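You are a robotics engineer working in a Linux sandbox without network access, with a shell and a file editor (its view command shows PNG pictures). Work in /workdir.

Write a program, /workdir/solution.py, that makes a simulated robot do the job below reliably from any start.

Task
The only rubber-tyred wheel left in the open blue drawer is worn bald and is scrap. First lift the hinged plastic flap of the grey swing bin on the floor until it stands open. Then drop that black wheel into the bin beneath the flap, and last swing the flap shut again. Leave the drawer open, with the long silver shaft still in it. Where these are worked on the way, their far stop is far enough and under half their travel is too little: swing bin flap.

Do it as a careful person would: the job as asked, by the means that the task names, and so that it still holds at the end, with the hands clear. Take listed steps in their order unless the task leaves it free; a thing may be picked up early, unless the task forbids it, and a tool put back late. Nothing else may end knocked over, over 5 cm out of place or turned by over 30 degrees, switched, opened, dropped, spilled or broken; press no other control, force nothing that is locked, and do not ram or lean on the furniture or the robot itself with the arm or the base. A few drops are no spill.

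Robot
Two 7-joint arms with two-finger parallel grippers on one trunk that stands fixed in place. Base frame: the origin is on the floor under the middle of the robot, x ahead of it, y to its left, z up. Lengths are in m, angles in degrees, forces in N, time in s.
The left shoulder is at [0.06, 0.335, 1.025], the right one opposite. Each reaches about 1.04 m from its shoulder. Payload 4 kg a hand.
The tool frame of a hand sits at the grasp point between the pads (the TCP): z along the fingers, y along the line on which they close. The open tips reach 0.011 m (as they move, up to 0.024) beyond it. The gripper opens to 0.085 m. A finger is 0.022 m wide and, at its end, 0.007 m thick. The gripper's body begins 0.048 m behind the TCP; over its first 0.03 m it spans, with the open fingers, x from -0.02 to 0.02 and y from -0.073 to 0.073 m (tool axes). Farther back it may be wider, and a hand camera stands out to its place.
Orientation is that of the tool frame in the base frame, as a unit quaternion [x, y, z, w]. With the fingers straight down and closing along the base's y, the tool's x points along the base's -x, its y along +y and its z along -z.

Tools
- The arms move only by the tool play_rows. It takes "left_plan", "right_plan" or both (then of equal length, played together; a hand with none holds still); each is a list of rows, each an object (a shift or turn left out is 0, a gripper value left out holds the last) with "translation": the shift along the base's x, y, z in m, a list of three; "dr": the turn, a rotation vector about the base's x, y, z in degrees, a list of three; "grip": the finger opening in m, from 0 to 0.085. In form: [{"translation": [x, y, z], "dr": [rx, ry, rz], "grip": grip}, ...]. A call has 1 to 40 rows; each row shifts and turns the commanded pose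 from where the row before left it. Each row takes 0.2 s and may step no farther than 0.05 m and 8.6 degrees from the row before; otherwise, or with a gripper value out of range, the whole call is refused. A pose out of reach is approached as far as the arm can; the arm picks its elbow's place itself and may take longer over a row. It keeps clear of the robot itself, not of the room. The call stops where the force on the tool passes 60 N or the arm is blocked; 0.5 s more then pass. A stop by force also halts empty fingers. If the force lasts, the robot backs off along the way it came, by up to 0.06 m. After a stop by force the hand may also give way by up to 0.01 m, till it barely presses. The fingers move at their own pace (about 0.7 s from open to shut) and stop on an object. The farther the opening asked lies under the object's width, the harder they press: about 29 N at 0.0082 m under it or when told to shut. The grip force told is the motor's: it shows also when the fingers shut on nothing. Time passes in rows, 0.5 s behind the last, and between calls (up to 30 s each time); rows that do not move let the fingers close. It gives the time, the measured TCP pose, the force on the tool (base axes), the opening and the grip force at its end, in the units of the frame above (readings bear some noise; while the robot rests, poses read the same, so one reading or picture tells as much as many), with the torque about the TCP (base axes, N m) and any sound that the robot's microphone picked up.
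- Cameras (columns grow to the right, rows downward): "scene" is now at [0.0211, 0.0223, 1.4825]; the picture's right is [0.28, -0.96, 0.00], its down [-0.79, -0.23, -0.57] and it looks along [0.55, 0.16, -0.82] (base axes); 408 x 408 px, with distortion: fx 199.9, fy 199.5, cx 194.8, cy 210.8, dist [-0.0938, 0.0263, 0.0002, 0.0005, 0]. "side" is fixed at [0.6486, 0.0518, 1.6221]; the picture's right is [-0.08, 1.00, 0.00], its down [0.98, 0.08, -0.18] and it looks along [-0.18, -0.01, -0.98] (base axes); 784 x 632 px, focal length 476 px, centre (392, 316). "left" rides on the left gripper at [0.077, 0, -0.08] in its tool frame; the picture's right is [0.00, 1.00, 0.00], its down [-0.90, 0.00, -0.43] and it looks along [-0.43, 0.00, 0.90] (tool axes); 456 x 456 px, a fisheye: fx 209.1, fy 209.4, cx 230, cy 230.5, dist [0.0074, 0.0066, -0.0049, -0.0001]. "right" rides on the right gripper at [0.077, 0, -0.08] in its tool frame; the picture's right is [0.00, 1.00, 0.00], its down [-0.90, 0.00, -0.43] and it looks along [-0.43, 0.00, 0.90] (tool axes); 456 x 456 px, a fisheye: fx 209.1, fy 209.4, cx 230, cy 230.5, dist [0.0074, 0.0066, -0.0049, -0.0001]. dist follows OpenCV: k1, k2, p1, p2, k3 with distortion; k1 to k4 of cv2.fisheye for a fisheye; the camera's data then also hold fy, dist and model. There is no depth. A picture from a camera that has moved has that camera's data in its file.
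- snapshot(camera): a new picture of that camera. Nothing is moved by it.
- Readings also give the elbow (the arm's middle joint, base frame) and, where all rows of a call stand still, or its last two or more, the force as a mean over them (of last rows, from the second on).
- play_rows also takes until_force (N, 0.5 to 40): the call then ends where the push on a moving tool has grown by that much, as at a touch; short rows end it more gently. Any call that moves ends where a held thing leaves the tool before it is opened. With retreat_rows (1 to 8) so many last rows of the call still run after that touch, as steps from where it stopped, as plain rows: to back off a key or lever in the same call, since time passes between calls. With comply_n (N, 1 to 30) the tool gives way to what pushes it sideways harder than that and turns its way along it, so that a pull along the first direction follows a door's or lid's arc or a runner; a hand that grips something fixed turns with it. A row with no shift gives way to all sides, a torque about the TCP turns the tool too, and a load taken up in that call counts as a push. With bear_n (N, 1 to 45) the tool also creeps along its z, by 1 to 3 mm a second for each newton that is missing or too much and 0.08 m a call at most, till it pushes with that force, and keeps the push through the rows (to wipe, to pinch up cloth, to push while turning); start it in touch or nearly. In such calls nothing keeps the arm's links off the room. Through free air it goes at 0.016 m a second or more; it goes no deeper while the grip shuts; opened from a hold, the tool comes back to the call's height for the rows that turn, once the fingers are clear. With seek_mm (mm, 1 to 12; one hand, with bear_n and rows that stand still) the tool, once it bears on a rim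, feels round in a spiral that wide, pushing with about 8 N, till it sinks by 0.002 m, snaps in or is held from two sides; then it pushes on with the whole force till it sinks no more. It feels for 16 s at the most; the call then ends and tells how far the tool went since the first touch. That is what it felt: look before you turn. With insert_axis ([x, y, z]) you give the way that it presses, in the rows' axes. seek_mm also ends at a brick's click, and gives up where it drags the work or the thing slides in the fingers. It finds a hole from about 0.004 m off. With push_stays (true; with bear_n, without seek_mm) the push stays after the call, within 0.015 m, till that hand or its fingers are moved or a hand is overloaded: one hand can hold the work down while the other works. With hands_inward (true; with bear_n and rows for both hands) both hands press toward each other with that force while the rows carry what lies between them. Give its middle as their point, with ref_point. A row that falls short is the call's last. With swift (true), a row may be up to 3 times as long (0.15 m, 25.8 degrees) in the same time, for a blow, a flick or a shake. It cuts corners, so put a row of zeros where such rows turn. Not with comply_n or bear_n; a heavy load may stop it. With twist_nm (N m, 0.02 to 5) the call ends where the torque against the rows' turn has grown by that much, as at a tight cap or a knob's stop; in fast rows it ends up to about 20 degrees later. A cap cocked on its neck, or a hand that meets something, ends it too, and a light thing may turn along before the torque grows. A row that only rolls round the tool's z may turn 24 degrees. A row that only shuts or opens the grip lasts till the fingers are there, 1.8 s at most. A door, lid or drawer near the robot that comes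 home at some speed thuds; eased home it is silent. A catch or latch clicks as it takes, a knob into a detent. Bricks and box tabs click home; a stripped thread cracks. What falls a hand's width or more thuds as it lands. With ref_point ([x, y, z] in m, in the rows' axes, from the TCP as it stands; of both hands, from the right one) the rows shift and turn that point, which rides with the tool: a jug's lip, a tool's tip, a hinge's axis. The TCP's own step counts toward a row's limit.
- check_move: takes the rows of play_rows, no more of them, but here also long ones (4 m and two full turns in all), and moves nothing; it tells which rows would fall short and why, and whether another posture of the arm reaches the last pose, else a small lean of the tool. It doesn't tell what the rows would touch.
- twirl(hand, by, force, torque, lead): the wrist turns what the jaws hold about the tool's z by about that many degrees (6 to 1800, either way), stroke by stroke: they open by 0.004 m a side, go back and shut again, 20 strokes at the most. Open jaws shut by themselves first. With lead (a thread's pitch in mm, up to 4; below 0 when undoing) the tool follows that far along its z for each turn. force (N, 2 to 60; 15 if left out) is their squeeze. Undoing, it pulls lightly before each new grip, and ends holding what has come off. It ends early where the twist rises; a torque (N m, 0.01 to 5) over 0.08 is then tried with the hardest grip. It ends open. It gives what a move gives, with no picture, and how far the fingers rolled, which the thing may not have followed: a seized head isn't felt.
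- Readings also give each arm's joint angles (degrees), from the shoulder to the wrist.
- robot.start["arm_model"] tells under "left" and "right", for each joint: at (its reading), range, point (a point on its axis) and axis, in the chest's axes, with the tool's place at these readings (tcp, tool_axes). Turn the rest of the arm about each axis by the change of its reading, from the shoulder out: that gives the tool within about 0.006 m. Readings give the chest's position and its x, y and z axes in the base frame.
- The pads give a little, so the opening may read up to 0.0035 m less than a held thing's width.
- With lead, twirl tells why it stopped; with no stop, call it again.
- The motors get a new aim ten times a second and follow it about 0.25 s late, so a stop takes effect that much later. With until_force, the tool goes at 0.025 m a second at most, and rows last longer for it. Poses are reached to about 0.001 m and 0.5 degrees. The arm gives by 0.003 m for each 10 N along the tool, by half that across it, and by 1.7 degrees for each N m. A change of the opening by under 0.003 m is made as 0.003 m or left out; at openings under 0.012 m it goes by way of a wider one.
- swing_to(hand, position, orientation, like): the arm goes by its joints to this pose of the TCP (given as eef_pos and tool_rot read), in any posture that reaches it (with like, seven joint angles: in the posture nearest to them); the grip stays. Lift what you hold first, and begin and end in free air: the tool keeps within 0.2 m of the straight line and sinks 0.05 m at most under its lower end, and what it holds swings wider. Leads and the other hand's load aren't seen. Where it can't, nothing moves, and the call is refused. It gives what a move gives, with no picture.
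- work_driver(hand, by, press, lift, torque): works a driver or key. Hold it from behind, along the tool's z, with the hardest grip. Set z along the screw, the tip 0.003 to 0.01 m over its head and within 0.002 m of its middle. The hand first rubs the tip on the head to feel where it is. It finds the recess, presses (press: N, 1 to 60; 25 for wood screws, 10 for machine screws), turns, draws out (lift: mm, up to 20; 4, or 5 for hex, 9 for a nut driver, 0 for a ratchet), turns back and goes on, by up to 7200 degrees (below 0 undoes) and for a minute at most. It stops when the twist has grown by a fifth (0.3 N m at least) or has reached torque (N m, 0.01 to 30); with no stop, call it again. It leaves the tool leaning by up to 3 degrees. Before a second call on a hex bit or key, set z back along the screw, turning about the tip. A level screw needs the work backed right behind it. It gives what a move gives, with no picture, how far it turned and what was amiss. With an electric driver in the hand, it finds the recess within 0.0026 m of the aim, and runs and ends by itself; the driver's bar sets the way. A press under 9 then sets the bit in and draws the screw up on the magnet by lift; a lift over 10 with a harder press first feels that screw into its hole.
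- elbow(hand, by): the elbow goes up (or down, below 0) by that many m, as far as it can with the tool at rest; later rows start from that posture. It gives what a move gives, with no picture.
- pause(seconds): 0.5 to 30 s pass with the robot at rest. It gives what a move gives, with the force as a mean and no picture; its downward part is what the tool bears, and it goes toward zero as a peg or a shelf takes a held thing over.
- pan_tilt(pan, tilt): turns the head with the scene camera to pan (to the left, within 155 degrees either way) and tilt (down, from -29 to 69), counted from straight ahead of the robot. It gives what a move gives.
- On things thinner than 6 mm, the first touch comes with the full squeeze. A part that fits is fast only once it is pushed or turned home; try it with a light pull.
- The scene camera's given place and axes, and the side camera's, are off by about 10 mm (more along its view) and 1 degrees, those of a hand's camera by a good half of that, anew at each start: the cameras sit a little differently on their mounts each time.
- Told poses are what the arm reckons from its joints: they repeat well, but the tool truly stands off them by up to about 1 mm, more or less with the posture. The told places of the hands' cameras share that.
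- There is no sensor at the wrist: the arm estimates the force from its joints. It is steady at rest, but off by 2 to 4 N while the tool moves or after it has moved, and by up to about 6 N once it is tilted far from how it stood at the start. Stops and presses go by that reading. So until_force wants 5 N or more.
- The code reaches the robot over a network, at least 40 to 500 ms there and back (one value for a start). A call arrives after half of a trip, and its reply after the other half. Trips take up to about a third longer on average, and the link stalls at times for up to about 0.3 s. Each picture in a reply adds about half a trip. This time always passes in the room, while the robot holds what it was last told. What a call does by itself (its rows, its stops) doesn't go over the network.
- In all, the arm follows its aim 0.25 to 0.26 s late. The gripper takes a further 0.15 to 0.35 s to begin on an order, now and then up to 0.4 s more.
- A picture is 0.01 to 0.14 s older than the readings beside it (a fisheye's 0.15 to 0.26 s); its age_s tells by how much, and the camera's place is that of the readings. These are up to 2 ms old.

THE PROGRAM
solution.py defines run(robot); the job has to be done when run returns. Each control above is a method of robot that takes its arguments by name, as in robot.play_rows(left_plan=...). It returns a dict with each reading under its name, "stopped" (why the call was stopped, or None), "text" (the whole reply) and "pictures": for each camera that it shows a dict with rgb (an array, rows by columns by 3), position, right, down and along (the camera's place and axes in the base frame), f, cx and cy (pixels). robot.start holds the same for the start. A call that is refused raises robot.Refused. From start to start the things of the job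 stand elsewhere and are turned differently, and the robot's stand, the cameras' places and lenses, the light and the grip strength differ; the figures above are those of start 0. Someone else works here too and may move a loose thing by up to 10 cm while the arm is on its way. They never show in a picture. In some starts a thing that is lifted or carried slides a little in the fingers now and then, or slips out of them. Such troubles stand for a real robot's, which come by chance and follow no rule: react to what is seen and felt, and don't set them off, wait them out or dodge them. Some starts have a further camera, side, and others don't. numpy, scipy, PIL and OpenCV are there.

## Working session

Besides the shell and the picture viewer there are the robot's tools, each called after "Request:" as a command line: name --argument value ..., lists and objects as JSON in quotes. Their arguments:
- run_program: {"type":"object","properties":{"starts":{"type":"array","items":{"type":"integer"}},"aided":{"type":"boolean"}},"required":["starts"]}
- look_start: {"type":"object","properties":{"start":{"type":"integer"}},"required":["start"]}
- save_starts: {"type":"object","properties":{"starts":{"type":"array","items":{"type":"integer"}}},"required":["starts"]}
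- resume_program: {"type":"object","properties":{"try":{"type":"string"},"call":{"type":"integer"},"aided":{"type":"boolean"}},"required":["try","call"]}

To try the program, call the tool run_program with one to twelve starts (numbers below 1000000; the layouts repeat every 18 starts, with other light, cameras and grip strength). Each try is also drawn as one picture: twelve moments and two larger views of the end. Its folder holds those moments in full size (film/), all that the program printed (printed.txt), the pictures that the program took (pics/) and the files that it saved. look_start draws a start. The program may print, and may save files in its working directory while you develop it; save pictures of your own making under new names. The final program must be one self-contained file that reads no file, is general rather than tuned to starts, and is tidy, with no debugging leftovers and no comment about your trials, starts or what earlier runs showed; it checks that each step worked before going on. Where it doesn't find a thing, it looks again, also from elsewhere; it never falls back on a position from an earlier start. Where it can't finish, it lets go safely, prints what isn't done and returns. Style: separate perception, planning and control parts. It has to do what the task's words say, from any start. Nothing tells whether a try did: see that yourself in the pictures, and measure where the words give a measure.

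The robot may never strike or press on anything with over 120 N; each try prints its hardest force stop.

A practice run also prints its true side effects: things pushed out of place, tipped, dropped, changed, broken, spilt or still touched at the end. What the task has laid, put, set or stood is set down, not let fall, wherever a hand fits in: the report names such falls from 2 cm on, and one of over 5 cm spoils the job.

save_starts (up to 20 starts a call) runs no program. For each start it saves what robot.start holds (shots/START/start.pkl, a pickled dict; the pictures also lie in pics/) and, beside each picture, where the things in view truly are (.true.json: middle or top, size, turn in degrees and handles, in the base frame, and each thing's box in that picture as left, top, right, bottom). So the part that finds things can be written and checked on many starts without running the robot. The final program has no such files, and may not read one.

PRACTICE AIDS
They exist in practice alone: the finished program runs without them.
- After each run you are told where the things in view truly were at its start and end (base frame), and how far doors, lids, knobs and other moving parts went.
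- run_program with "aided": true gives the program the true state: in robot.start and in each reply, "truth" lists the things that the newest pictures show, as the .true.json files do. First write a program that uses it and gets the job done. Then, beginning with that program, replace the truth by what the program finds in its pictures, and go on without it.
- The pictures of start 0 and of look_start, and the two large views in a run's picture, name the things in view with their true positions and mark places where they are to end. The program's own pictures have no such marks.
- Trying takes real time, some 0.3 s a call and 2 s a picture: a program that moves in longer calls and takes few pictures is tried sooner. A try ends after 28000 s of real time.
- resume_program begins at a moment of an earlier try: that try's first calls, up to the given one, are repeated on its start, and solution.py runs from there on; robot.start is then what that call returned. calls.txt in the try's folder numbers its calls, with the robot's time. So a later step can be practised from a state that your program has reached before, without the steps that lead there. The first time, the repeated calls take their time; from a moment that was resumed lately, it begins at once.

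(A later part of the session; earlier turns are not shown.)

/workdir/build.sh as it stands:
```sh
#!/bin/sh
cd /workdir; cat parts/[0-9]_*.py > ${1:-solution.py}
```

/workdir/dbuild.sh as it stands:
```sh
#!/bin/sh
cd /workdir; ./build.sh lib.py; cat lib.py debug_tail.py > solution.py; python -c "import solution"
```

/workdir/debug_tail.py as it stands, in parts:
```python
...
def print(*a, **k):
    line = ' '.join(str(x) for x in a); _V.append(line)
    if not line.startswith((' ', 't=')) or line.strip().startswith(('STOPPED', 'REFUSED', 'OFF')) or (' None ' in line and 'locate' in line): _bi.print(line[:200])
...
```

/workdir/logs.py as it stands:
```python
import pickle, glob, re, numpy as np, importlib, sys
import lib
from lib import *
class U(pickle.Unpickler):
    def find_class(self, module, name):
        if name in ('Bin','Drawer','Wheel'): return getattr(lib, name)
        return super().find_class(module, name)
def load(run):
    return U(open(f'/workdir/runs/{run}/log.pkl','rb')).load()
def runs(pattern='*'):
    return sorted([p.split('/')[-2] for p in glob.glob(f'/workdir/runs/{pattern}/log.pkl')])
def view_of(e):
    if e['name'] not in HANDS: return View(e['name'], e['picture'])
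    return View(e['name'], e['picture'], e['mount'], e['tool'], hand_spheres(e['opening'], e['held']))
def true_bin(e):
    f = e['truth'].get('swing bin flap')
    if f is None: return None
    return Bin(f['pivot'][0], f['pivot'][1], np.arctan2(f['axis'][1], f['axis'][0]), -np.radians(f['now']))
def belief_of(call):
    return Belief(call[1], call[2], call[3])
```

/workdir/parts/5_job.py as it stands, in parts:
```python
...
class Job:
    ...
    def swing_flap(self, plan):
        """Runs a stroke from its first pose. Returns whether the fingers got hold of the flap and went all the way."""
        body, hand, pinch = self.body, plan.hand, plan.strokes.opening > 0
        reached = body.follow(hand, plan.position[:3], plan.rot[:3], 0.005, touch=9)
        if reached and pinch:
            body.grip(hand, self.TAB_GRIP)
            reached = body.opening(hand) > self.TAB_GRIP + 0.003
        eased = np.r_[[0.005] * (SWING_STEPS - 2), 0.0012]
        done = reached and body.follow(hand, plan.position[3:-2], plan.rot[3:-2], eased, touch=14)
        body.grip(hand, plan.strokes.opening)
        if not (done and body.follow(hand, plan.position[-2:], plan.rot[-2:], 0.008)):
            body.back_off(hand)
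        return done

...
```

Request:
run_program --starts '[15,18,19,20,21,22,23,24,25,26,27,28]' --aided true

```text
start 15: the program ran to its end; ended at 178 s after 81 calls; force stops 0; side effects: none; picture: runs/010_start15/film.png
truly, at the start (base frame, m): swing bin flap middle [0.633, 0.318, 0.456], turned to 0.0 degrees (shut 0.0, open -62.0); bald wheel middle [0.836, -0.133, 0.702], turned -3.0 degrees; swing bin middle [0.634, 0.316, 0.249], turned -139.0 degrees
truly, at the end (base frame, m): swing bin flap middle [0.633, 0.318, 0.456], turned to -1.0 degrees (shut 0.0, open -62.0); bald wheel middle [0.562, 0.334, 0.017], turned 102.0 degrees; swing bin middle [0.635, 0.316, 0.249], turned -140.0 degrees
truly, parts that move: swing bin flap turns from 0 (shut) to -62 (open) degrees: 0 at the start, -62 to 0.1 on the way, -1 at the end; wheel drawer slides from 0 (shut) to 400 (open) mm: 300 at the start, 300 to 300 on the way, 300 at the end
  locate_drawer[3] None 0.3s
Done: find the drawer and the bin.
  OFF by 0.0004 m, 8.8 deg
Done: lift the flap open.
Done: drop the wheel into the bin.
Done: swing the flap shut.

start 18: the program ran to its end; ended at 181 s after 77 calls; force stops 0; side effects: none; picture: runs/010_start18/film.png
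truly, at the start (base frame, m): swing bin flap middle [0.492, 0.445, 0.456], turned to 0.0 degrees (shut 0.0, open -62.0); bald wheel middle [0.779, -0.178, 0.702], turned 75.0 degrees; swing bin middle [0.491, 0.447, 0.249], turned 20.0 degrees; hex shaft middle [0.74, -0.045, 0.695], turned -90.0 degrees; wheel drawer middle [0.805, -0.145, 0.71], slid to 0.3 (shut 0.0, open 0.4)
truly, at the end (base frame, m): swing bin flap middle [0.491, 0.445, 0.456], turned to -1.2 degrees (shut 0.0, open -62.0); bald wheel middle [0.458, 0.377, 0.017], turned 177.0 degrees; swing bin middle [0.49, 0.448, 0.249], turned 20.0 degrees
truly, parts that move: swing bin flap turns from 0 (shut) to -62 (open) degrees: 0 at the start, -62 to 0.1 on the way, -1.2 at the end; wheel drawer slides from 0 (shut) to 400 (open) mm: 300 at the start, 300 to 300 on the way, 300 at the end; gear drawer slides from 0 (shut) to 400 (open) mm: 0 at the start, 0 to 0 on the way, 0 at the end
Done: find the drawer and the bin.
Done: lift the flap open.
Done: drop the wheel into the bin.
  OFF by 0.0007 m, 3.1 deg
Done: swing the flap shut.

start 19: the program ran to its end; ended at 170 s after 70 calls; force stops 0; side effects: none; picture: runs/010_start19/film.png
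truly, at the start (base frame, m): swing bin flap middle [0.644, 0.554, 0.456], turned to 0.0 degrees (shut 0.0, open -62.0); bald wheel middle [0.744, -0.207, 0.702], turned 90.0 degrees; swing bin middle [0.642, 0.555, 0.249], turned 78.0 degrees
truly, at the end (base frame, m): swing bin flap middle [0.64, 0.556, 0.456], turned to -0.0 degrees (shut 0.0, open -62.0); bald wheel middle [0.566, 0.49, 0.017], turned 154.0 degrees; swing bin middle [0.638, 0.556, 0.249], turned 77.0 degrees
truly, parts that move: swing bin flap turns from 0 (shut) to -62 (open) degrees: 0 at the start, -62 to 0.1 on the way, -0 at the end; wheel drawer slides from 0 (shut) to 400 (open) mm: 300 at the start, 299.9 to 300 on the way, 299.9 at the end; gear drawer slides from 0 (shut) to 400 (open) mm: 0 at the start, 0 to 0 on the way, 0 at the end
Done: find the drawer and the bin.
Done: lift the flap open.
Done: drop the wheel into the bin.
Done: swing the flap shut.

start 20: the program ran to its end; ended at 201 s after 78 calls; force stops 0; side effects: none; picture: runs/010_start20/film.png
truly, at the start (base frame, m): swing bin flap middle [0.475, 0.232, 0.456], turned to 0.0 degrees (shut 0.0, open -62.0); bald wheel middle [0.766, -0.363, 0.702], turned -32.0 degrees; swing bin middle [0.477, 0.232, 0.249], turned -101.0 degrees; hex shaft middle [0.74, -0.095, 0.695], turned -90.0 degrees; wheel drawer middle [0.805, -0.195, 0.71], slid to 0.3 (shut 0.0, open 0.4)
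truly, at the end (base frame, m): swing bin flap middle [0.475, 0.233, 0.456], turned to -1.1 degrees (shut 0.0, open -62.0); bald wheel middle [0.491, 0.156, 0.017], turned 29.0 degrees; swing bin middle [0.477, 0.233, 0.249], turned -101.0 degrees
truly, parts that move: swing bin flap turns from 0 (shut) to -62 (open) degrees: 0 at the start, -60.6 to 0 on the way, -1.1 at the end; wheel drawer slides from 0 (shut) to 400 (open) mm: 300 at the start, 299.9 to 300 on the way, 299.9 at the end
Done: find the drawer and the bin.
Done: lift the flap open.
Done: drop the wheel into the bin.
Done: swing the flap shut.

start 21: the program ran to its end; ended at 194 s after 82 calls; force stops 0; side effects: none; picture: runs/010_start21/film.png
truly, at the start (base frame, m): swing bin flap middle [0.554, 0.274, 0.456], turned to 0.0 degrees (shut 0.0, open -62.0); bald wheel middle [0.828, -0.207, 0.702], turned 113.0 degrees; swing bin middle [0.552, 0.273, 0.249], turned 121.0 degrees; hex shaft middle [0.79, -0.045, 0.695], turned -90.0 degrees
truly, at the end (base frame, m): swing bin flap middle [0.554, 0.273, 0.456], turned to -1.7 degrees (shut 0.0, open -62.0); bald wheel middle [0.5, 0.243, 0.017], turned 173.0 degrees; swing bin middle [0.552, 0.272, 0.249], turned 122.0 degrees
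truly, parts that move: swing bin flap turns from 0 (shut) to -62 (open) degrees: 0 at the start, -61.9 to 0.1 on the way, -1.7 at the end; wheel drawer slides from 0 (shut) to 400 (open) mm: 300 at the start, 300 to 300 on the way, 300 at the end; module two wheel turns from 0 (shut) to 360 (open) degrees: -0 at the start, -0 to -0 on the way, -0 at the end
Done: find the drawer and the bin.
Done: lift the flap open.
  OFF by 0.0011 m, 5.8 deg
Done: drop the wheel into the bin.
Done: swing the flap shut.

start 22: the program ran to its end; ended at 224 s after 95 calls; force stops 0; side effects: none; picture: runs/010_start22/film.png
truly, at the start (base frame, m): swing bin flap middle [0.744, 0.513, 0.456], turned to 0.0 degrees (shut 0.0, open -62.0); bald wheel middle [0.826, -0.189, 0.702], turned -131.0 degrees; swing bin middle [0.744, 0.511, 0.249], turned -175.0 degrees
truly, at the end (base frame, m): swing bin flap middle [0.744, 0.512, 0.456], turned to 1.0 degrees (shut 0.0, open -62.0); bald wheel middle [0.674, 0.562, 0.039], turned 125.0 degrees; swing bin middle [0.744, 0.511, 0.249], turned -175.0 degrees
truly, parts that move: swing bin flap turns from 0 (shut) to -62 (open) degrees: 0 at the start, -62 to 1 on the way, 1 at the end; wheel drawer slides from 0 (shut) to 400 (open) mm: 300 at the start, 300 to 300 on the way, 300 at the end; gear drawer slides from 0 (shut) to 400 (open) mm: 0 at the start, 0 to 0 on the way, 0 at the end
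Done: find the drawer and the bin.
  OFF by 0.0012 m, 4.1 deg
Done: lift the flap open.
  OFF by 0.0005 m, 5.5 deg
Done: drop the wheel into the bin.
Done: swing the flap shut.

start 23: the program ran to its end; ended at 178 s after 75 calls; force stops 0; side effects: none; picture: runs/010_start23/film.png
truly, at the start (base frame, m): swing bin flap middle [0.624, 0.476, 0.456], turned to 0.0 degrees (shut 0.0, open -62.0); bald wheel middle [0.787, -0.163, 0.702], turned -52.0 degrees; swing bin middle [0.623, 0.478, 0.249], turned 28.0 degrees
truly, at the end (base frame, m): swing bin flap middle [0.624, 0.48, 0.456], turned to -0.5 degrees (shut 0.0, open -62.0); bald wheel middle [0.619, 0.413, 0.017], turned -56.0 degrees; swing bin middle [0.623, 0.482, 0.249], turned 28.0 degrees
truly, parts that move: swing bin flap turns from 0 (shut) to -62 (open) degrees: 0 at the start, -62 to 0.5 on the way, -0.5 at the end; wheel drawer slides from 0 (shut) to 400 (open) mm: 300 at the start, 300 to 300 on the way, 300 at the end; gear drawer slides from 0 (shut) to 400 (open) mm: 0 at the start, 0 to 0 on the way, 0 at the end
Done: find the drawer and the bin.
Done: lift the flap open.
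Done: drop the wheel into the bin.
Done: swing the flap shut.

start 24: the program ran to its end; ended at 189 s after 77 calls; force stops 0; side effects: none; picture: runs/010_start24/film.png
truly, at the start (base frame, m): swing bin flap middle [0.435, 0.314, 0.456], turned to 0.0 degrees (shut 0.0, open -62.0); bald wheel middle [0.672, -0.141, 0.702], turned -105.0 degrees; swing bin middle [0.435, 0.316, 0.249], turned -8.0 degrees; hex shaft middle [0.74, 0.005, 0.695], turned -90.0 degrees
truly, at the end (base frame, m): swing bin flap middle [0.436, 0.315, 0.456], turned to 0.2 degrees (shut 0.0, open -62.0); bald wheel middle [0.527, 0.329, 0.017], turned -121.0 degrees; swing bin middle [0.436, 0.317, 0.249], turned -8.0 degrees
truly, parts that move: swing bin flap turns from 0 (shut) to -62 (open) degrees: 0 at the start, -62 to 0.5 on the way, 0.2 at the end; wheel drawer slides from 0 (shut) to 400 (open) mm: 300 at the start, 300 to 300 on the way, 300 at the end
Done: find the drawer and the bin.
Done: lift the flap open.
Done: drop the wheel into the bin.
Done: swing the flap shut.

start 25: the program ran to its end; ended at 220 s after 85 calls; force stops 0; side effects: none; picture: runs/010_start25/film.png
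truly, at the start (base frame, m): swing bin flap middle [0.501, 0.225, 0.456], turned to 0.0 degrees (shut 0.0, open -62.0); bald wheel middle [0.724, -0.309, 0.702], turned -101.0 degrees; swing bin middle [0.5, 0.223, 0.249], turned 160.0 degrees; hex shaft middle [0.74, -0.045, 0.695], turned -90.0 degrees; wheel drawer middle [0.805, -0.145, 0.71], slid to 0.3 (shut 0.0, open 0.4)
truly, at the end (base frame, m): swing bin flap middle [0.502, 0.231, 0.456], turned to 1.1 degrees (shut 0.0, open -62.0); bald wheel middle [0.489, 0.173, 0.017], turned -1.0 degrees; swing bin middle [0.502, 0.229, 0.249], turned 160.0 degrees
truly, parts that move: swing bin flap turns from 0 (shut) to -62 (open) degrees: 0 at the start, -62 to 1.1 on the way, 1.1 at the end; wheel drawer slides from 0 (shut) to 400 (open) mm: 300 at the start, 300 to 300 on the way, 300 at the end
Done: find the drawer and the bin.
Done: lift the flap open.
  OFF by 0.0008 m, 7.2 deg
Done: drop the wheel into the bin.
Done: swing the flap shut.

start 26: the program ran to its end; ended at 196 s after 82 calls; force stops 0; side effects: none; picture: runs/010_start26/film.png
truly, at the start (base frame, m): swing bin flap middle [0.554, 0.349, 0.456], turned to 0.0 degrees (shut 0.0, open -62.0); bald wheel middle [0.719, -0.323, 0.702], turned -124.0 degrees; swing bin middle [0.552, 0.349, 0.249], turned 99.0 degrees; hex shaft middle [0.74, -0.045, 0.695], turned -90.0 degrees; wheel drawer middle [0.805, -0.145, 0.71], slid to 0.3 (shut 0.0, open 0.4)
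truly, at the end (base frame, m): swing bin flap middle [0.552, 0.35, 0.456], turned to -2.2 degrees (shut 0.0, open -62.0); bald wheel middle [0.58, 0.439, 0.017], turned -55.0 degrees; swing bin middle [0.548, 0.349, 0.249], turned 99.0 degrees
truly, parts that move: swing bin flap turns from 0 (shut) to -62 (open) degrees: 0 at the start, -60.9 to 0.2 on the way, -2.2 at the end; wheel drawer slides from 0 (shut) to 400 (open) mm: 300 at the start, 299.9 to 300 on the way, 299.9 at the end
Done: find the drawer and the bin.
Done: lift the flap open.
  OFF by 0.0009 m, 3.3 deg
Done: drop the wheel into the bin.
Done: swing the flap shut.

start 27: the program ran to its end; ended at 220 s after 91 calls; force stops 0; side effects: none; picture: runs/010_start27/film.png
truly, at the start (base frame, m): swing bin flap middle [0.503, 0.346, 0.456], turned to 0.0 degrees (shut 0.0, open -62.0); bald wheel middle [0.735, -0.195, 0.702], turned 112.0 degrees; swing bin middle [0.504, 0.348, 0.249], turned -33.0 degrees; hex shaft middle [0.79, -0.045, 0.695], turned -90.0 degrees
truly, at the end (base frame, m): swing bin flap middle [0.507, 0.35, 0.456], turned to -0.7 degrees (shut 0.0, open -62.0); bald wheel middle [0.452, 0.315, 0.017], turned 74.0 degrees; swing bin middle [0.508, 0.352, 0.249], turned -32.0 degrees
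truly, parts that move: swing bin flap turns from 0 (shut) to -62 (open) degrees: 0 at the start, -62 to 0.6 on the way, -0.7 at the end; wheel drawer slides from 0 (shut) to 400 (open) mm: 300 at the start, 300 to 300 on the way, 300 at the end; gear drawer slides from 0 (shut) to 400 (open) mm: 0 at the start, 0 to 0 on the way, 0 at the end
Done: find the drawer and the bin.
Done: lift the flap open.
Done: drop the wheel into the bin.
Done: swing the flap shut.

start 28: the program ran to its end; ended at 223 s after 82 calls; force stops 0; side effects: none; picture: runs/010_start28/film.png
truly, at the start (base frame, m): swing bin flap middle [0.487, 0.258, 0.456], turned to 0.0 degrees (shut 0.0, open -62.0); bald wheel middle [0.774, -0.207, 0.702], turned 51.0 degrees; swing bin middle [0.485, 0.26, 0.249], turned 41.0 degrees; hex shaft middle [0.74, 0.005, 0.695], turned -90.0 degrees; wheel drawer middle [0.805, -0.095, 0.71], slid to 0.3 (shut 0.0, open 0.4)
truly, at the end (base frame, m): swing bin flap middle [0.486, 0.259, 0.456], turned to 1.1 degrees (shut 0.0, open -62.0); bald wheel middle [0.393, 0.257, 0.017], turned 101.0 degrees; swing bin middle [0.485, 0.26, 0.249], turned 41.0 degrees
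truly, parts that move: swing bin flap turns from 0 (shut) to -62 (open) degrees: 0 at the start, -62 to 1.1 on the way, 1.1 at the end; wheel drawer slides from 0 (shut) to 400 (open) mm: 300 at the start, 300 to 300 on the way, 300 at the end
Done: find the drawer and the bin.
Done: lift the flap open.
Done: drop the wheel into the bin.
  OFF by 0.0005 m, 5.9 deg
Done: swing the flap shut.
```

```bash
cd /workdir && cat > dist.py <<'EOF'
from logs import *
import sys
for r in runs(sys.argv[1]):
    L=load(r); out=[]
    for name in ('bald wheel','swing bin','hex shaft'):
        c=np.array([e['truth'][name]['centre'] for e in L if name in e['truth']])
        if not len(c): continue
        c=c[c[:,2]<0.706] if name=='bald wheel' else c
        c=c[c[:,2]>0.69] if name=='bald wheel' else c
        out.append(f"{name} {np.ptp(c[:,:2],axis=0).round(3) if len(c) else None}")
    print(r,out)
EOF
python dist.py '010*'; grep -c thud runs/010*/verbose.txt; cat runs/010_start22/verbose.txt | cut -c1-190
```

```text
010_start15 ['bald wheel [0. 0.]', 'swing bin [0.001 0.001]', 'hex shaft [0. 0.]']
010_start18 ['bald wheel [0. 0.]', 'swing bin [0.001 0.001]', 'hex shaft [0. 0.]']
010_start19 ['bald wheel [0. 0.]', 'swing bin [0.004 0.001]', 'hex shaft [0. 0.]']
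010_start20 ['bald wheel [0. 0.]', 'swing bin [0.    0.001]', 'hex shaft [0. 0.]']
010_start21 ['bald wheel [0. 0.]', 'swing bin [0.001 0.001]', 'hex shaft [0. 0.]']
010_start22 ['bald wheel [0. 0.]', 'swing bin [0. 0.]', 'hex shaft [0. 0.]']
010_start23 ['bald wheel [0. 0.]', 'swing bin [0.    0.004]', 'hex shaft [0. 0.]']
010_start24 ['bald wheel [0. 0.]', 'swing bin [0.001 0.001]', 'hex shaft [0. 0.]']
010_start25 ['bald wheel [0. 0.]', 'swing bin [0.002 0.006]', 'hex shaft [0. 0.]']
010_start26 ['bald wheel [0. 0.]', 'swing bin [0.004 0.   ]', 'hex shaft [0. 0.]']
010_start27 ['bald wheel [0.092 0.083]', 'swing bin [0.004 0.004]', 'hex shaft [0. 0.]']
010_start28 ['bald wheel [0. 0.]', 'swing bin [0. 0.]', 'hex shaft [0. 0.]']
runs/010_start15/verbose.txt:1
runs/010_start18/verbose.txt:1
runs/010_start19/verbose.txt:2
runs/010_start20/verbose.txt:1
runs/010_start21/verbose.txt:1
runs/010_start22/verbose.txt:1
runs/010_start23/verbose.txt:1
runs/010_start24/verbose.txt:2
runs/010_start25/verbose.txt:2
runs/010_start26/verbose.txt:1
runs/010_start27/verbose.txt:1
runs/010_start28/verbose.txt:2
t=0.0 cpu=2 approach Plan(right,None,op=0.085,cost=0.16,p=[ 0.711 -0.148  0.989],lean=14,q=[18. 43.  2. 54.  1. 68. -1.],goal=None)
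  locate_drawer[3] Drawer(0.6415,-0.1454,0.1,0.278) 99/108 0.3s
t=21.9 cpu=5 approach Plan(left,None,op=0.085,cost=0.11,p=[0.652 0.5   0.706],lean=15,q=[-20.  57.  -4.  86.  -1.  23.   4.],goal=None)
  locate_bin[4] Bin(0.7475,0.5128,5.0,a=0.2) 143/162 ERR 3.5 1.8 yaw 179.9 true angle 0.0 0.5s
  tab evidence -0.86
  tab evidence 1.58
Done: find the drawer and the bin.
t=35.5 cpu=6 approach Plan(left,tab,op=0.0,cost=1.26,p=[0.676 0.631 0.492],lean=35,q=[-54.  96. -35.  62.   5.  11. -18.],goal=64.0)
    rows left n=1 0.0 open=0.0 F=[0.0, 1.5, -1.3] p=[0.6523, 0.5005, 0.7062]
    path left 3 len 39
  OFF by 0.0012 m, 4.1 deg
  follow_bin[5] Bin(0.7461,0.5115,185.6,a=-0.0) 52/70 ERR 2.1 0.5 yaw 0.4 true angle 0.0 0.1s
    rows left n=14  open=0.0 F=[-0.6, 5.3, -2.9] p=[0.7009, 0.6178, 0.4565]
    rows left n=40  open=0.0 F=[1.2, 3.0, -4.2] p=[0.7059, 0.5813, 0.5685]
    rows left n=3  open=0.0 F=[3.5, 4.4, -5.2] p=[0.7063, 0.5781, 0.5714]
    rows left n=9  open=0.0 F=[-0.6, 2.4, -4.1] p=[0.6802, 0.5529, 0.5993]
t=62.2 cpu=8 approach Plan(left,None,op=0.085,cost=2.37,p=[0.677 0.466 0.714],lean=20,q=[ 5. 59. 19. 83. -2. 27.  7.],goal=None)
    path left 3 len 69
    rows left n=1 0.085 open=0.085 F=[-0.8, 1.6, -1.6] p=[0.6775, 0.466, 0.7135]
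  locate_bin[6] Bin(0.7477,0.5127,185.7,a=39.1) 103/119 ERR 3.7 1.7 yaw 0.5 true angle -39.8 3.4s
t=74.4 cpu=14 approach Plan(left,tab,op=0.0,cost=0.83,p=[0.687 0.637 0.576],lean=25,q=[-42.  83. -15.  54. -15.  36.  -7.],goal=64.0)
    rows left n=1 0.0 open=0.0 F=[-0.8, 1.5, -1.7] p=[0.6775, 0.466, 0.7135]
    path left 5 len 48
  follow_bin[7] Bin(0.7476,0.5107,185.6,a=38.7) 65/70 ERR 3.6 -0.3 yaw 0.4 true angle -39.8 0.1s
    rows left n=14  open=0.0 F=[-2.7, 4.3, -2.8] p=[0.7058, 0.6176, 0.5342]
    rows left n=18  open=0.0 F=[-0.7, 3.1, -3.2] p=[0.7089, 0.5929, 0.5727]
    rows left n=9  open=0.0 F=[-1.1, 0.7, -0.4] p=[0.6888, 0.6114, 0.6222]
t=101.9 cpu=16 approach Plan(left,None,op=0.085,cost=2.31,p=[0.719 0.489 0.726],lean=11,q=[-9. 66.  0. 57. 12. 53. 18.],goal=None)
    path left 3 len 32
    rows left n=1 0.085 open=0.0846 F=[0.9, 2.5, -4.5] p=[0.7184, 0.489, 0.7257]
  locate_bin[8] Bin(0.7461,0.5119,185.7,a=60.0) 97/112 ERR 2.1 0.9 yaw 0.6 true angle -62.0 3.2s
Done: lift the flap open.
t=111.2 cpu=20 approach Plan(right,None,op=0.085,cost=0.12,p=[ 0.702 -0.149  0.989],lean=14,q=[18. 42.  3. 57.  1. 67. -1.],goal=None)
  locate_drawer[9] Drawer(0.6414,-0.1449,0.0,0.279) 102/109 0.3s
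  locate_wheel[9] Wheel[ 0.824 -0.188] 60/60 ERR [-2.113  0.833  0.5  ] 0.1s
  shaft 46 (array([ 0.731, -0.046]), array([ 0.841, -0.041])) [0.79, -0.045, 0.695]
t=126.5 cpu=22 approach Plan(left,floor,op=0.085,cost=1.53,p=[ 0.796 -0.165  0.784],lean=52,q=[ 26.  71. -13.  58.   1.   0.  14.],goal=None)
    path left 3 len 75
  OFF by 0.0005 m, 5.5 deg
  locate_wheel[10] Wheel[ 0.826 -0.188] 60/60 ERR [0.076 0.64  0.5  ] 0.1s
    rows left n=19  open=0.0846 F=[-0.4, 1.9, -2.1] p=[0.8252, -0.1885, 0.7115]
    rows left n=1 0.055 open=0.0706 F=[-1.3, 1.8, -1.4] p=[0.8254, -0.188, 0.7122]
    rows left n=9  open=0.0706 F=[0.5, -1.7, -2.0] p=[0.7979, -0.1646, 0.784]
t=150.8 cpu=23 approach Plan(left,None,op=0.085,cost=0.51,p=[0.748 0.444 0.596],lean=30,q=[ 14.  81.  26.  63.   5.  27. -76.],goal=None)
    path left 4 len 137
  follow_bin[11] Bin(0.7445,0.5123,185.8,a=61.5) 70/77 ERR 0.5 1.3 yaw 0.7 true angle -62.0 0.1s
    rows left n=13  open=0.0698 F=[-0.9, 3.1, -3.0] p=[0.7516, 0.453, 0.4884]
    rows left n=1 0.085 open=0.0846 F=[-0.8, 3.0, -2.6] p=[0.7517, 0.4526, 0.4887]
    TEXT play_rows heard: thud
    rows left n=8  open=0.0846 F=[-0.5, 3.1, -3.1] p=[0.747, 0.4426, 0.5964]
t=176.9 cpu=26 approach Plan(left,None,op=0.085,cost=2.27,p=[0.692 0.423 0.701],lean=25,q=[ 14.  65.  22.  74.   8.  37. -56.],goal=None)
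  locate_bin[12] Bin(0.7457,0.5133,185.6,a=60.2) 103/113 ERR 1.7 2.3 yaw 0.4 true angle -61.4 3.0s
Done: drop the wheel into the bin.
t=182.5 cpu=30 approach Plan(left,flap,op=0.0,cost=0.16,p=[0.716 0.542 0.611],lean=25,q=[-28.  73. -11.  76.  -2.   9. -61.],goal=-2.0)
    rows left n=1 0.0 open=0.0 F=[0.6, 0.0, -4.3] p=[0.692, 0.4229, 0.701]
  follow_bin[13] Bin(0.7450,0.5107,185.8,a=61.7) 69/86 ERR 1.0 -0.3 yaw 0.7 true angle -61.4 0.1s
    rows left n=15  open=0.0 F=[-2.1, 1.5, -0.9] p=[0.7353, 0.5441, 0.5542]
    rows left n=26  open=0.0 F=[0.2, -2.2, 0.4] p=[0.7328, 0.5786, 0.4938]
    rows left n=9  open=0.0 F=[-0.3, 0.9, -3.6] p=[0.7105, 0.5849, 0.5482]
t=207.3 cpu=32 approach Plan(left,None,op=0.085,cost=0.08,p=[0.691 0.472 0.709],lean=12,q=[ -7.  60.   6.  74.   2.  35. -53.],goal=None)
    rows left n=1 0.085 open=0.0846 F=[0.6, -0.5, -2.8] p=[0.6915, 0.4723, 0.7097]
  locate_bin[14] Bin(0.7446,0.5124,185.4,a=-0.8) 141/162 ERR 0.6 1.4 yaw 0.2 true angle 1.0 3.1s
Done: swing the flap shut.
```

```bash
cd /workdir && for r in 19 24 25 28; do grep -B3 thud runs/010_start$r/verbose.txt | cut -c1-150; echo; done; sed -n '/lift the flap/,$p' runs/010_start27/verbose.txt | cut -c1-190
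```

```text
  follow_bin[9] Bin(0.6400,0.5556,76.3,a=61.8) 86/90 ERR 2.0 -0.4 yaw -0.4 true angle -61.8 0.1s
    rows left n=19  open=0.0699 F=[1.8, 1.1, -0.5] p=[0.5828, 0.5708, 0.4296]
    rows left n=1 0.085 open=0.0853 F=[1.8, 1.2, 0.3] p=[0.5828, 0.5708, 0.4298]
    TEXT play_rows heard: thud
--
  follow_bin[11] Bin(0.6389,0.5560,76.3,a=61.6) 68/84 ERR 0.9 0.0 yaw -0.4 true angle -61.8 0.1s
    rows left n=14  open=0.0 F=[1.0, -0.2, 0.9] p=[0.6693, 0.5478, 0.5545]
    rows left n=26  open=0.0 F=[0.7, 0.5, 2.5] p=[0.7034, 0.5388, 0.4947]
    TEXT play_rows heard: thud

  follow_bin[9] Bin(0.4356,0.3160,351.6,a=60.0) 38/45 ERR -0.4 0.0 yaw -0.4 true angle -61.5 0.1s
    rows right n=9  open=0.07 F=[-1.8, -0.5, -0.5] p=[0.4422, 0.3725, 0.5153]
    rows right n=1 0.085 open=0.0851 F=[-2.1, -1.0, 0.1] p=[0.4423, 0.3728, 0.5161]
    TEXT play_rows heard: thud
--
  follow_bin[11] Bin(0.4359,0.3177,351.7,a=60.2) 75/91 ERR -0.1 0.7 yaw -0.2 true angle -61.1 0.1s
    rows right n=15  open=0.0 F=[-0.7, -0.3, -0.3] p=[0.4306, 0.2827, 0.5545]
    rows right n=25  open=0.0 F=[-0.7, -1.0, 0.9] p=[0.4251, 0.249, 0.4946]
    TEXT play_rows heard: thud

  follow_bin[9] Bin(0.5028,0.2308,160.1,a=60.9) 80/86 ERR 0.8 1.8 yaw -0.0 true angle -61.3 0.1s
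    rows right n=19  open=0.0699 F=[0.5, 0.0, -0.1] p=[0.4801, 0.1712, 0.4275]
    rows right n=1 0.085 open=0.0851 F=[0.8, -0.1, 0.7] p=[0.4804, 0.1715, 0.4281]
    TEXT play_rows heard: thud
--
  follow_bin[11] Bin(0.5012,0.2284,160.1,a=61.0) 77/84 ERR -0.8 -0.6 yaw -0.0 true angle -61.3 0.1s
    rows left n=15  open=0.0 F=[0.5, -0.6, 0.2] p=[0.5152, 0.2606, 0.555]
    rows left n=25  open=0.0 F=[2.5, 1.1, -0.5] p=[0.5259, 0.2918, 0.4939]
    TEXT play_rows heard: thud

  follow_bin[9] Bin(0.4846,0.2597,40.8,a=63.2) 50/58 ERR -0.4 -0.3 yaw -0.6 true angle -62.0 0.1s
    rows right n=13  open=0.0704 F=[-1.8, 1.0, -0.5] p=[0.3987, 0.267, 0.4884]
    rows right n=1 0.085 open=0.0851 F=[-1.5, 0.8, 0.2] p=[0.3984, 0.2672, 0.4894]
    TEXT play_rows heard: thud
--
  follow_bin[11] Bin(0.4876,0.2603,41.2,a=61.3) 75/86 ERR 2.6 0.3 yaw -0.2 true angle -62.0 0.1s
    rows right n=14  open=0.0 F=[-0.7, 0.8, 0.7] p=[0.5066, 0.2308, 0.5556]
    rows right n=26  open=0.0 F=[-1.6, 0.1, 0.6] p=[0.5293, 0.2042, 0.4932]
    TEXT play_rows heard: thud

Done: lift the flap open.
t=66.0 cpu=13 approach Plan(right,None,op=0.085,cost=0.11,p=[ 0.703 -0.143  0.998],lean=16,q=[ 20.  42.   4.  56.   2.  67. -18.],goal=None)
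    path right 3 len 45
  locate_drawer[7] Drawer(0.6451,-0.1445,-0.0,0.280) 80/113 0.3s
  locate_wheel[7] Wheel[ 0.737 -0.194] 60/60 ERR [2.348 1.058 0.5  ] 0.1s
  shaft 48 (array([ 0.735, -0.046]), array([ 0.85 , -0.041])) [0.79, -0.045, 0.695]
t=78.3 cpu=15 approach Plan(right,floor,op=0.085,cost=4.80,p=[ 0.737 -0.194  0.799],lean=0,q=[14. 67.  9. 38. -9. 75. -8.],goal=None)
  locate_wheel[8] Wheel[ 0.737 -0.195] 60/60 ERR [1.958 0.253 0.5  ] 0.1s
    rows right n=21  open=0.0853 F=[0.1, -0.5, -0.4] p=[0.7369, -0.1953, 0.7092]
    rows right n=1 0.055 open=0.0705 F=[0.3, 0.7, -0.5] p=[0.7369, -0.1951, 0.7095]
    rows right n=10  open=0.0705 F=[-1.8, 1.1, -1.5] p=[0.7367, -0.1949, 0.7997]
t=93.6 cpu=17 approach Plan(right,floor,op=0.085,cost=1.17,p=[ 0.808 -0.114  0.806],lean=20,q=[20. 64.  8. 46. -6. 50. -4.],goal=None)
    rows right n=20  open=0.0705 F=[-1.2, -0.3, 0.5] p=[0.8235, -0.1118, 0.7208]
    rows right n=1 0.085 open=0.0853 F=[-1.1, 0.2, -0.8] p=[0.8231, -0.112, 0.7197]
    rows right n=9  open=0.0853 F=[-1.3, 0.2, -1.3] p=[0.8075, -0.1127, 0.8068]
t=107.3 cpu=18 approach Plan(right,None,op=0.085,cost=0.05,p=[ 0.724 -0.164  1.001],lean=12,q=[ 17.  46.   8.  46.  -8.  76. -11.],goal=None)
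  locate_drawer[9] Drawer(0.6458,-0.1442,0.0,0.279) 80/113 0.3s
  locate_wheel[9] Wheel[ 0.83  -0.111] 60/60 ERR [3.004 1.121 0.5  ] 0.1s
  shaft 48 (array([ 0.736, -0.045]), array([ 0.851, -0.04 ])) [0.79, -0.045, 0.695]
t=112.4 cpu=21 approach Plan(left,floor,op=0.085,cost=0.69,p=[ 0.802 -0.095  0.789],lean=45,q=[29. 66. -0. 61. -0.  8.  1.],goal=None)
    path left 3 len 74
  locate_wheel[10] Wheel[ 0.826 -0.113] 60/60 ERR [-1.127 -1.218  0.5  ] 0.1s
    rows left n=21  open=0.0853 F=[-1.1, -1.1, 0.9] p=[0.8261, -0.1133, 0.7122]
    rows left n=1 0.055 open=0.0699 F=[-0.4, -0.3, 0.7] p=[0.8254, -0.1127, 0.7118]
    rows left n=10  open=0.0699 F=[-0.5, -1.1, -0.3] p=[0.7975, -0.0968, 0.7887]
t=139.3 cpu=23 approach Plan(left,None,op=0.085,cost=0.10,p=[0.548 0.412 0.598],lean=0,q=[-10.  65.  -0.  94.   1.  21. -36.],goal=None)
    path left 4 len 52
  follow_bin[11] Bin(0.5071,0.3503,327.9,a=61.7) 60/71 ERR -0.9 -1.7 yaw -0.2 true angle -61.8 0.1s
    rows left n=19  open=0.0699 F=[-0.5, -0.9, 1.6] p=[0.5446, 0.4071, 0.4279]
    rows left n=1 0.085 open=0.0853 F=[-0.6, -0.9, 2.2] p=[0.5446, 0.4071, 0.4281]
    TEXT play_rows heard: thud
    rows left n=12  open=0.0853 F=[-0.6, -0.7, -0.2] p=[0.5447, 0.407, 0.5975]
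t=163.2 cpu=25 approach Plan(left,None,op=0.085,cost=2.31,p=[0.537 0.364 0.736],lean=11,q=[  -7.   52.    3.   90.  -11.   48. -117.],goal=None)
  locate_bin[12] Bin(0.5074,0.3487,328.0,a=60.4) 104/112 ERR -0.6 -3.3 yaw -0.1 true angle -61.8 3.0s
Done: drop the wheel into the bin.
t=172.8 cpu=33 approach Plan(left,flap,op=0.0,cost=0.10,p=[0.498 0.315 0.615],lean=10,q=[  15.   63.   12.  100.   -6.   24. -123.],goal=-2.0)
    rows left n=1 0.0 open=0.0 F=[-1.7, 0.3, 0.7] p=[0.5365, 0.3642, 0.7357]
  follow_bin[13] Bin(0.5076,0.3492,327.9,a=60.7) 79/84 ERR -0.4 -2.8 yaw -0.2 true angle -61.8 0.1s
    rows left n=15  open=0.0 F=[-0.2, -0.5, 1.8] p=[0.4908, 0.3183, 0.5553]
    rows left n=25  open=0.0 F=[-0.2, -0.2, 2.8] p=[0.4734, 0.2907, 0.4927]
    rows left n=9  open=0.0 F=[-0.2, -0.9, 1.3] p=[0.4733, 0.2771, 0.5513]
t=199.6 cpu=35 approach Plan(left,None,op=0.085,cost=0.05,p=[0.525 0.309 0.726],lean=8,q=[  15.   50.   13.   98.   -6.   37. -121.],goal=None)
    rows left n=1 0.085 open=0.0853 F=[-0.8, -0.5, 0.8] p=[0.5253, 0.3094, 0.7258]
  locate_bin[14] Bin(0.5076,0.3504,328.1,a=0.5) 146/162 ERR -0.4 -1.6 yaw 0.0 true angle -0.7 3.1s
Done: swing the flap shut.
```

```bash
cd /workdir && sed -i 's/(SWING_STEPS - 2), 0.0012\]/(SWING_STEPS - 2), 0.0006]/' parts/5_job.py && ./dbuild.sh && grep -n eased solution.py
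```

```text
1441:        eased = np.r_[[0.005] * (SWING_STEPS - 2), 0.0006]
1442:        done = reached and body.follow(hand, plan.position[3:-2], plan.rot[3:-2], eased, touch=14)
```

Request:
run_program --starts '[101,102,103,104,105,106,107,108,109,110,111,112]'

```text
start 101: the program ran to its end; ended at 211 s after 85 calls; force stops 0; side effects: none; picture: runs/011_start101/film.png
truly, at the start (base frame, m): swing bin flap middle [0.705, 0.223, 0.456], turned to 0.0 degrees (shut 0.0, open -62.0); bald wheel middle [0.779, -0.355, 0.702], turned 128.0 degrees; swing bin middle [0.703, 0.223, 0.249], turned 90.0 degrees; hex shaft middle [0.74, -0.095, 0.695], turned -90.0 degrees; wheel drawer middle [0.805, -0.195, 0.71], slid to 0.3 (shut 0.0, open 0.4)
truly, at the end (base frame, m): swing bin flap middle [0.702, 0.222, 0.456], turned to -0.5 degrees (shut 0.0, open -62.0); bald wheel middle [0.715, 0.286, 0.017], turned 122.0 degrees; swing bin middle [0.7, 0.222, 0.249], turned 90.0 degrees
truly, parts that move: swing bin flap turns from 0 (shut) to -62 (open) degrees: 0 at the start, -62 to 0.2 on the way, -0.5 at the end; wheel drawer slides from 0 (shut) to 400 (open) mm: 300 at the start, 299.9 to 300 on the way, 299.9 at the end; gear drawer slides from 0 (shut) to 400 (open) mm: 0 at the start, 0 to 0 on the way, 0 at the end
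Done: find the drawer and the bin.
Done: lift the flap open.
Done: drop the wheel into the bin.
  OFF by 0.0007 m, 4.1 deg
Done: swing the flap shut.

start 102: the program ran to its end; ended at 206 s after 77 calls; force stops 0; side effects: none; picture: runs/011_start102/film.png
truly, at the start (base frame, m): swing bin flap middle [0.576, 0.294, 0.456], turned to 0.0 degrees (shut 0.0, open -62.0); bald wheel middle [0.733, -0.184, 0.702], turned -64.0 degrees; swing bin middle [0.577, 0.296, 0.249], turned -15.0 degrees; hex shaft middle [0.74, -0.045, 0.695], turned -90.0 degrees; wheel drawer middle [0.805, -0.145, 0.71], slid to 0.3 (shut 0.0, open 0.4)
truly, at the end (base frame, m): swing bin flap middle [0.578, 0.297, 0.456], turned to 0.4 degrees (shut 0.0, open -62.0); bald wheel middle [0.507, 0.264, 0.017], turned -71.0 degrees; swing bin middle [0.579, 0.299, 0.249], turned -16.0 degrees
truly, parts that move: swing bin flap turns from 0 (shut) to -62 (open) degrees: 0 at the start, -62 to 0.4 on the way, 0.4 at the end; wheel drawer slides from 0 (shut) to 400 (open) mm: 300 at the start, 299.9 to 300 on the way, 299.9 at the end; gear drawer slides from 0 (shut) to 400 (open) mm: 0 at the start, 0 to 0 on the way, 0 at the end
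Done: find the drawer and the bin.
Done: lift the flap open.
Done: drop the wheel into the bin.
Done: swing the flap shut.

start 103: the program ran to its end; ended at 191 s after 75 calls; force stops 0; side effects: none; picture: runs/011_start103/film.png
truly, at the start (base frame, m): swing bin flap middle [0.634, 0.435, 0.456], turned to 0.0 degrees (shut 0.0, open -62.0); bald wheel middle [0.745, -0.185, 0.702], turned -152.0 degrees; swing bin middle [0.635, 0.433, 0.249], turned -143.0 degrees
truly, at the end (base frame, m): swing bin flap middle [0.631, 0.436, 0.456], turned to -0.8 degrees (shut 0.0, open -62.0); bald wheel middle [0.651, 0.386, 0.017], turned -147.0 degrees; swing bin middle [0.633, 0.434, 0.249], turned -143.0 degrees
truly, parts that move: swing bin flap turns from 0 (shut) to -62 (open) degrees: 0 at the start, -62 to 0.2 on the way, -0.8 at the end; wheel drawer slides from 0 (shut) to 400 (open) mm: 300 at the start, 300 to 300 on the way, 300 at the end; gear drawer slides from 0 (shut) to 400 (open) mm: 0 at the start, 0 to 0 on the way, 0 at the end
Done: find the drawer and the bin.
Done: lift the flap open.
Done: drop the wheel into the bin.
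  OFF by 0.0007 m, 3.3 deg
Done: swing the flap shut.

start 104: the program ran to its end; ended at 233 s after 78 calls; force stops 0; side effects: none; picture: runs/011_start104/film.png
truly, at the start (base frame, m): swing bin flap middle [0.443, 0.436, 0.456], turned to 0.0 degrees (shut 0.0, open -62.0); bald wheel middle [0.76, -0.127, 0.702], turned 99.0 degrees; swing bin middle [0.445, 0.435, 0.249], turned -130.0 degrees; hex shaft middle [0.74, 0.005, 0.695], turned -90.0 degrees
truly, at the end (base frame, m): swing bin flap middle [0.439, 0.437, 0.456], turned to -0.2 degrees (shut 0.0, open -62.0); bald wheel middle [0.37, 0.418, 0.017], turned -8.0 degrees; swing bin middle [0.441, 0.435, 0.249], turned -130.0 degrees
truly, parts that move: swing bin flap turns from 0 (shut) to -62 (open) degrees: 0 at the start, -62 to 0.3 on the way, -0.2 at the end; wheel drawer slides from 0 (shut) to 400 (open) mm: 300 at the start, 300 to 300 on the way, 300 at the end
Done: find the drawer and the bin.
Done: lift the flap open.
Done: drop the wheel into the bin.
Done: swing the flap shut.

start 105: the program ran to its end; ended at 200 s after 79 calls; force stops 0; side effects: none; picture: runs/011_start105/film.png
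truly, at the start (base frame, m): swing bin flap middle [0.633, 0.318, 0.456], turned to 0.0 degrees (shut 0.0, open -62.0); bald wheel middle [0.836, -0.133, 0.702], turned -3.0 degrees; swing bin middle [0.634, 0.316, 0.249], turned -139.0 degrees; hex shaft middle [0.79, 0.005, 0.695], turned -90.0 degrees
truly, at the end (base frame, m): swing bin flap middle [0.635, 0.317, 0.456], turned to 0.8 degrees (shut 0.0, open -62.0); bald wheel middle [0.728, 0.318, 0.017], turned 14.0 degrees; swing bin middle [0.636, 0.315, 0.249], turned -139.0 degrees
truly, parts that move: swing bin flap turns from 0 (shut) to -62 (open) degrees: 0 at the start, -62 to 0.8 on the way, 0.8 at the end; wheel drawer slides from 0 (shut) to 400 (open) mm: 300 at the start, 300 to 300 on the way, 300 at the end
Done: find the drawer and the bin.
  OFF by 0.0004 m, 10.1 deg
Done: lift the flap open.
Done: drop the wheel into the bin.
Done: swing the flap shut.

start 106: the program ran to its end; ended at 547 s after 175 calls; force stops 0; side effects: none; picture: runs/011_start106/film.png
truly, at the start (base frame, m): swing bin flap middle [0.726, 0.151, 0.456], turned to 0.0 degrees (shut 0.0, open -62.0); bald wheel middle [0.771, -0.245, 0.702], turned 141.0 degrees; swing bin middle [0.726, 0.153, 0.249], turned 6.0 degrees; hex shaft middle [0.74, 0.005, 0.695], turned -90.0 degrees; wheel drawer middle [0.805, -0.095, 0.71], slid to 0.3 (shut 0.0, open 0.4)
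truly, at the end (base frame, m): swing bin flap middle [0.725, 0.151, 0.456], turned to -0.5 degrees (shut 0.0, open -62.0); bald wheel middle [0.749, 0.161, 0.017], turned -61.0 degrees; swing bin middle [0.725, 0.154, 0.249], turned 6.0 degrees
truly, parts that move: swing bin flap turns from 0 (shut) to -62 (open) degrees: 0 at the start, -62 to 0 on the way, -0.5 at the end; wheel drawer slides from 0 (shut) to 400 (open) mm: 300 at the start, 299.9 to 300 on the way, 299.9 at the end; gear drawer slides from 0 (shut) to 400 (open) mm: 0 at the start, 0 to 0 on the way, 0 at the end; hex key drawer slides from 0 (shut) to 400 (open) mm: 0 at the start, 0 to 0 on the way, 0 at the end
Done: find the drawer and the bin.
  OFF by 0.0006 m, 3.3 deg
  OFF by 0.0008 m, 3.7 deg
  OFF by 0.0004 m, 3.4 deg
Done: lift the flap open.
  OFF by 0.0005 m, 4.2 deg
  OFF by 0.0003 m, 3.4 deg
Done: drop the wheel into the bin.
Done: swing the flap shut.

start 107: the program ran to its end; ended at 233 s after 95 calls; force stops 0; side effects: none; picture: runs/011_start107/film.png
truly, at the start (base frame, m): swing bin flap middle [0.503, 0.366, 0.456], turned to 0.0 degrees (shut 0.0, open -62.0); bald wheel middle [0.705, -0.322, 0.702], turned -45.0 degrees; swing bin middle [0.504, 0.368, 0.249], turned -36.0 degrees
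truly, at the end (base frame, m): swing bin flap middle [0.507, 0.373, 0.456], turned to 0.6 degrees (shut 0.0, open -62.0); bald wheel middle [0.447, 0.344, 0.017], turned -130.0 degrees; swing bin middle [0.508, 0.374, 0.249], turned -36.0 degrees
truly, parts that move: swing bin flap turns from 0 (shut) to -62 (open) degrees: 0 at the start, -61.1 to 0.6 on the way, 0.6 at the end; wheel drawer slides from 0 (shut) to 400 (open) mm: 300 at the start, 300 to 300 on the way, 300 at the end; gear drawer slides from 0 (shut) to 400 (open) mm: 0 at the start, 0 to 0 on the way, 0 at the end
Done: find the drawer and the bin.
Done: lift the flap open.
Done: drop the wheel into the bin.
Done: swing the flap shut.

start 108: the program ran to its end; ended at 189 s after 76 calls; force stops 0; side effects: none; picture: runs/011_start108/film.png
truly, at the start (base frame, m): swing bin flap middle [0.492, 0.445, 0.456], turned to 0.0 degrees (shut 0.0, open -62.0); bald wheel middle [0.779, -0.178, 0.702], turned 75.0 degrees; swing bin middle [0.491, 0.447, 0.249], turned 20.0 degrees; hex shaft middle [0.74, -0.045, 0.695], turned -90.0 degrees; wheel drawer middle [0.805, -0.145, 0.71], slid to 0.3 (shut 0.0, open 0.4)
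truly, at the end (base frame, m): swing bin flap middle [0.49, 0.445, 0.456], turned to -0.0 degrees (shut 0.0, open -62.0); bald wheel middle [0.467, 0.469, 0.017], turned -139.0 degrees; swing bin middle [0.489, 0.447, 0.249], turned 21.0 degrees
truly, parts that move: swing bin flap turns from 0 (shut) to -62 (open) degrees: 0 at the start, -62 to 0.3 on the way, -0 at the end; wheel drawer slides from 0 (shut) to 400 (open) mm: 300 at the start, 300 to 300 on the way, 300 at the end; gear drawer slides from 0 (shut) to 400 (open) mm: 0 at the start, 0 to 0 on the way, 0 at the end
Done: find the drawer and the bin.
Done: lift the flap open.
  locate_drawer[7] None 0.3s
  OFF by 0.0004 m, 4.2 deg
Done: drop the wheel into the bin.
Done: swing the flap shut.

start 109: the program ran to its end; ended at 182 s after 73 calls; force stops 0; side effects: none; picture: runs/011_start109/film.png
truly, at the start (base frame, m): swing bin flap middle [0.644, 0.554, 0.456], turned to 0.0 degrees (shut 0.0, open -62.0); bald wheel middle [0.744, -0.207, 0.702], turned 90.0 degrees; swing bin middle [0.642, 0.555, 0.249], turned 78.0 degrees; hex shaft middle [0.74, -0.045, 0.695], turned -90.0 degrees
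truly, at the end (base frame, m): swing bin flap middle [0.639, 0.557, 0.456], turned to 1.1 degrees (shut 0.0, open -62.0); bald wheel middle [0.607, 0.559, 0.017], turned 130.0 degrees; swing bin middle [0.637, 0.558, 0.249], turned 77.0 degrees
truly, parts that move: swing bin flap turns from 0 (shut) to -62 (open) degrees: 0 at the start, -61.7 to 1.1 on the way, 1.1 at the end; wheel drawer slides from 0 (shut) to 400 (open) mm: 300 at the start, 299.9 to 300 on the way, 299.9 at the end; gear drawer slides from 0 (shut) to 400 (open) mm: 0 at the start, 0 to 0 on the way, 0 at the end
Done: find the drawer and the bin.
Done: lift the flap open.
  OFF by 0.0004 m, 6.1 deg
Done: drop the wheel into the bin.
Done: swing the flap shut.

start 110: the program ran to its end; ended at 238 s after 95 calls; force stops 0; side effects: none; picture: runs/011_start110/film.png
truly, at the start (base frame, m): swing bin flap middle [0.475, 0.232, 0.456], turned to 0.0 degrees (shut 0.0, open -62.0); bald wheel middle [0.766, -0.363, 0.702], turned -32.0 degrees; swing bin middle [0.477, 0.232, 0.249], turned -101.0 degrees; hex shaft middle [0.74, -0.095, 0.695], turned -90.0 degrees; wheel drawer middle [0.805, -0.195, 0.71], slid to 0.3 (shut 0.0, open 0.4)
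truly, at the end (base frame, m): swing bin flap middle [0.474, 0.232, 0.456], turned to -1.1 degrees (shut 0.0, open -62.0); bald wheel middle [0.52, 0.162, 0.017], turned 17.0 degrees; swing bin middle [0.477, 0.232, 0.249], turned -101.0 degrees
truly, parts that move: swing bin flap turns from 0 (shut) to -62 (open) degrees: 0 at the start, -59.8 to 0 on the way, -1.1 at the end; wheel drawer slides from 0 (shut) to 400 (open) mm: 300 at the start, 299.9 to 300 on the way, 299.9 at the end
Done: find the drawer and the bin.
  OFF by 0.0008 m, 3.0 deg
Done: lift the flap open.
Done: drop the wheel into the bin.
Done: swing the flap shut.

start 111: the program ran to its end; ended at 220 s after 86 calls; force stops 0; side effects: none; picture: runs/011_start111/film.png
truly, at the start (base frame, m): swing bin flap middle [0.554, 0.274, 0.456], turned to 0.0 degrees (shut 0.0, open -62.0); bald wheel middle [0.828, -0.207, 0.702], turned 113.0 degrees; swing bin middle [0.552, 0.273, 0.249], turned 121.0 degrees; hex shaft middle [0.79, -0.045, 0.695], turned -90.0 degrees
truly, at the end (base frame, m): swing bin flap middle [0.55, 0.273, 0.456], turned to 0.8 degrees (shut 0.0, open -62.0); bald wheel middle [0.516, 0.243, 0.017], turned 146.0 degrees; swing bin middle [0.549, 0.272, 0.249], turned 120.0 degrees
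truly, parts that move: swing bin flap turns from 0 (shut) to -62 (open) degrees: 0 at the start, -62 to 0.8 on the way, 0.8 at the end; wheel drawer slides from 0 (shut) to 400 (open) mm: 300 at the start, 300 to 300 on the way, 300 at the end
Done: find the drawer and the bin.
Done: lift the flap open.
Done: drop the wheel into the bin.
Done: swing the flap shut.

start 112: the program ran to its end; ended at 228 s after 93 calls; force stops 0; side effects: none; picture: runs/011_start112/film.png
truly, at the start (base frame, m): swing bin flap middle [0.744, 0.513, 0.456], turned to 0.0 degrees (shut 0.0, open -62.0); bald wheel middle [0.826, -0.189, 0.702], turned -131.0 degrees; swing bin middle [0.744, 0.511, 0.249], turned -175.0 degrees
truly, at the end (base frame, m): swing bin flap middle [0.744, 0.513, 0.456], turned to 0.1 degrees (shut 0.0, open -62.0); bald wheel middle [0.825, 0.578, 0.017], turned 167.0 degrees; swing bin middle [0.744, 0.511, 0.249], turned -175.0 degrees
truly, parts that move: swing bin flap turns from 0 (shut) to -62 (open) degrees: 0 at the start, -62 to 0.1 on the way, 0.1 at the end; wheel drawer slides from 0 (shut) to 400 (open) mm: 300 at the start, 300 to 300 on the way, 300 at the end; gear drawer slides from 0 (shut) to 400 (open) mm: 0 at the start, 0 to 0 on the way, 0 at the end
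Done: find the drawer and the bin.
  OFF by 0.0002 m, 3.9 deg
Done: lift the flap open.
Done: drop the wheel into the bin.
Done: swing the flap shut.
```

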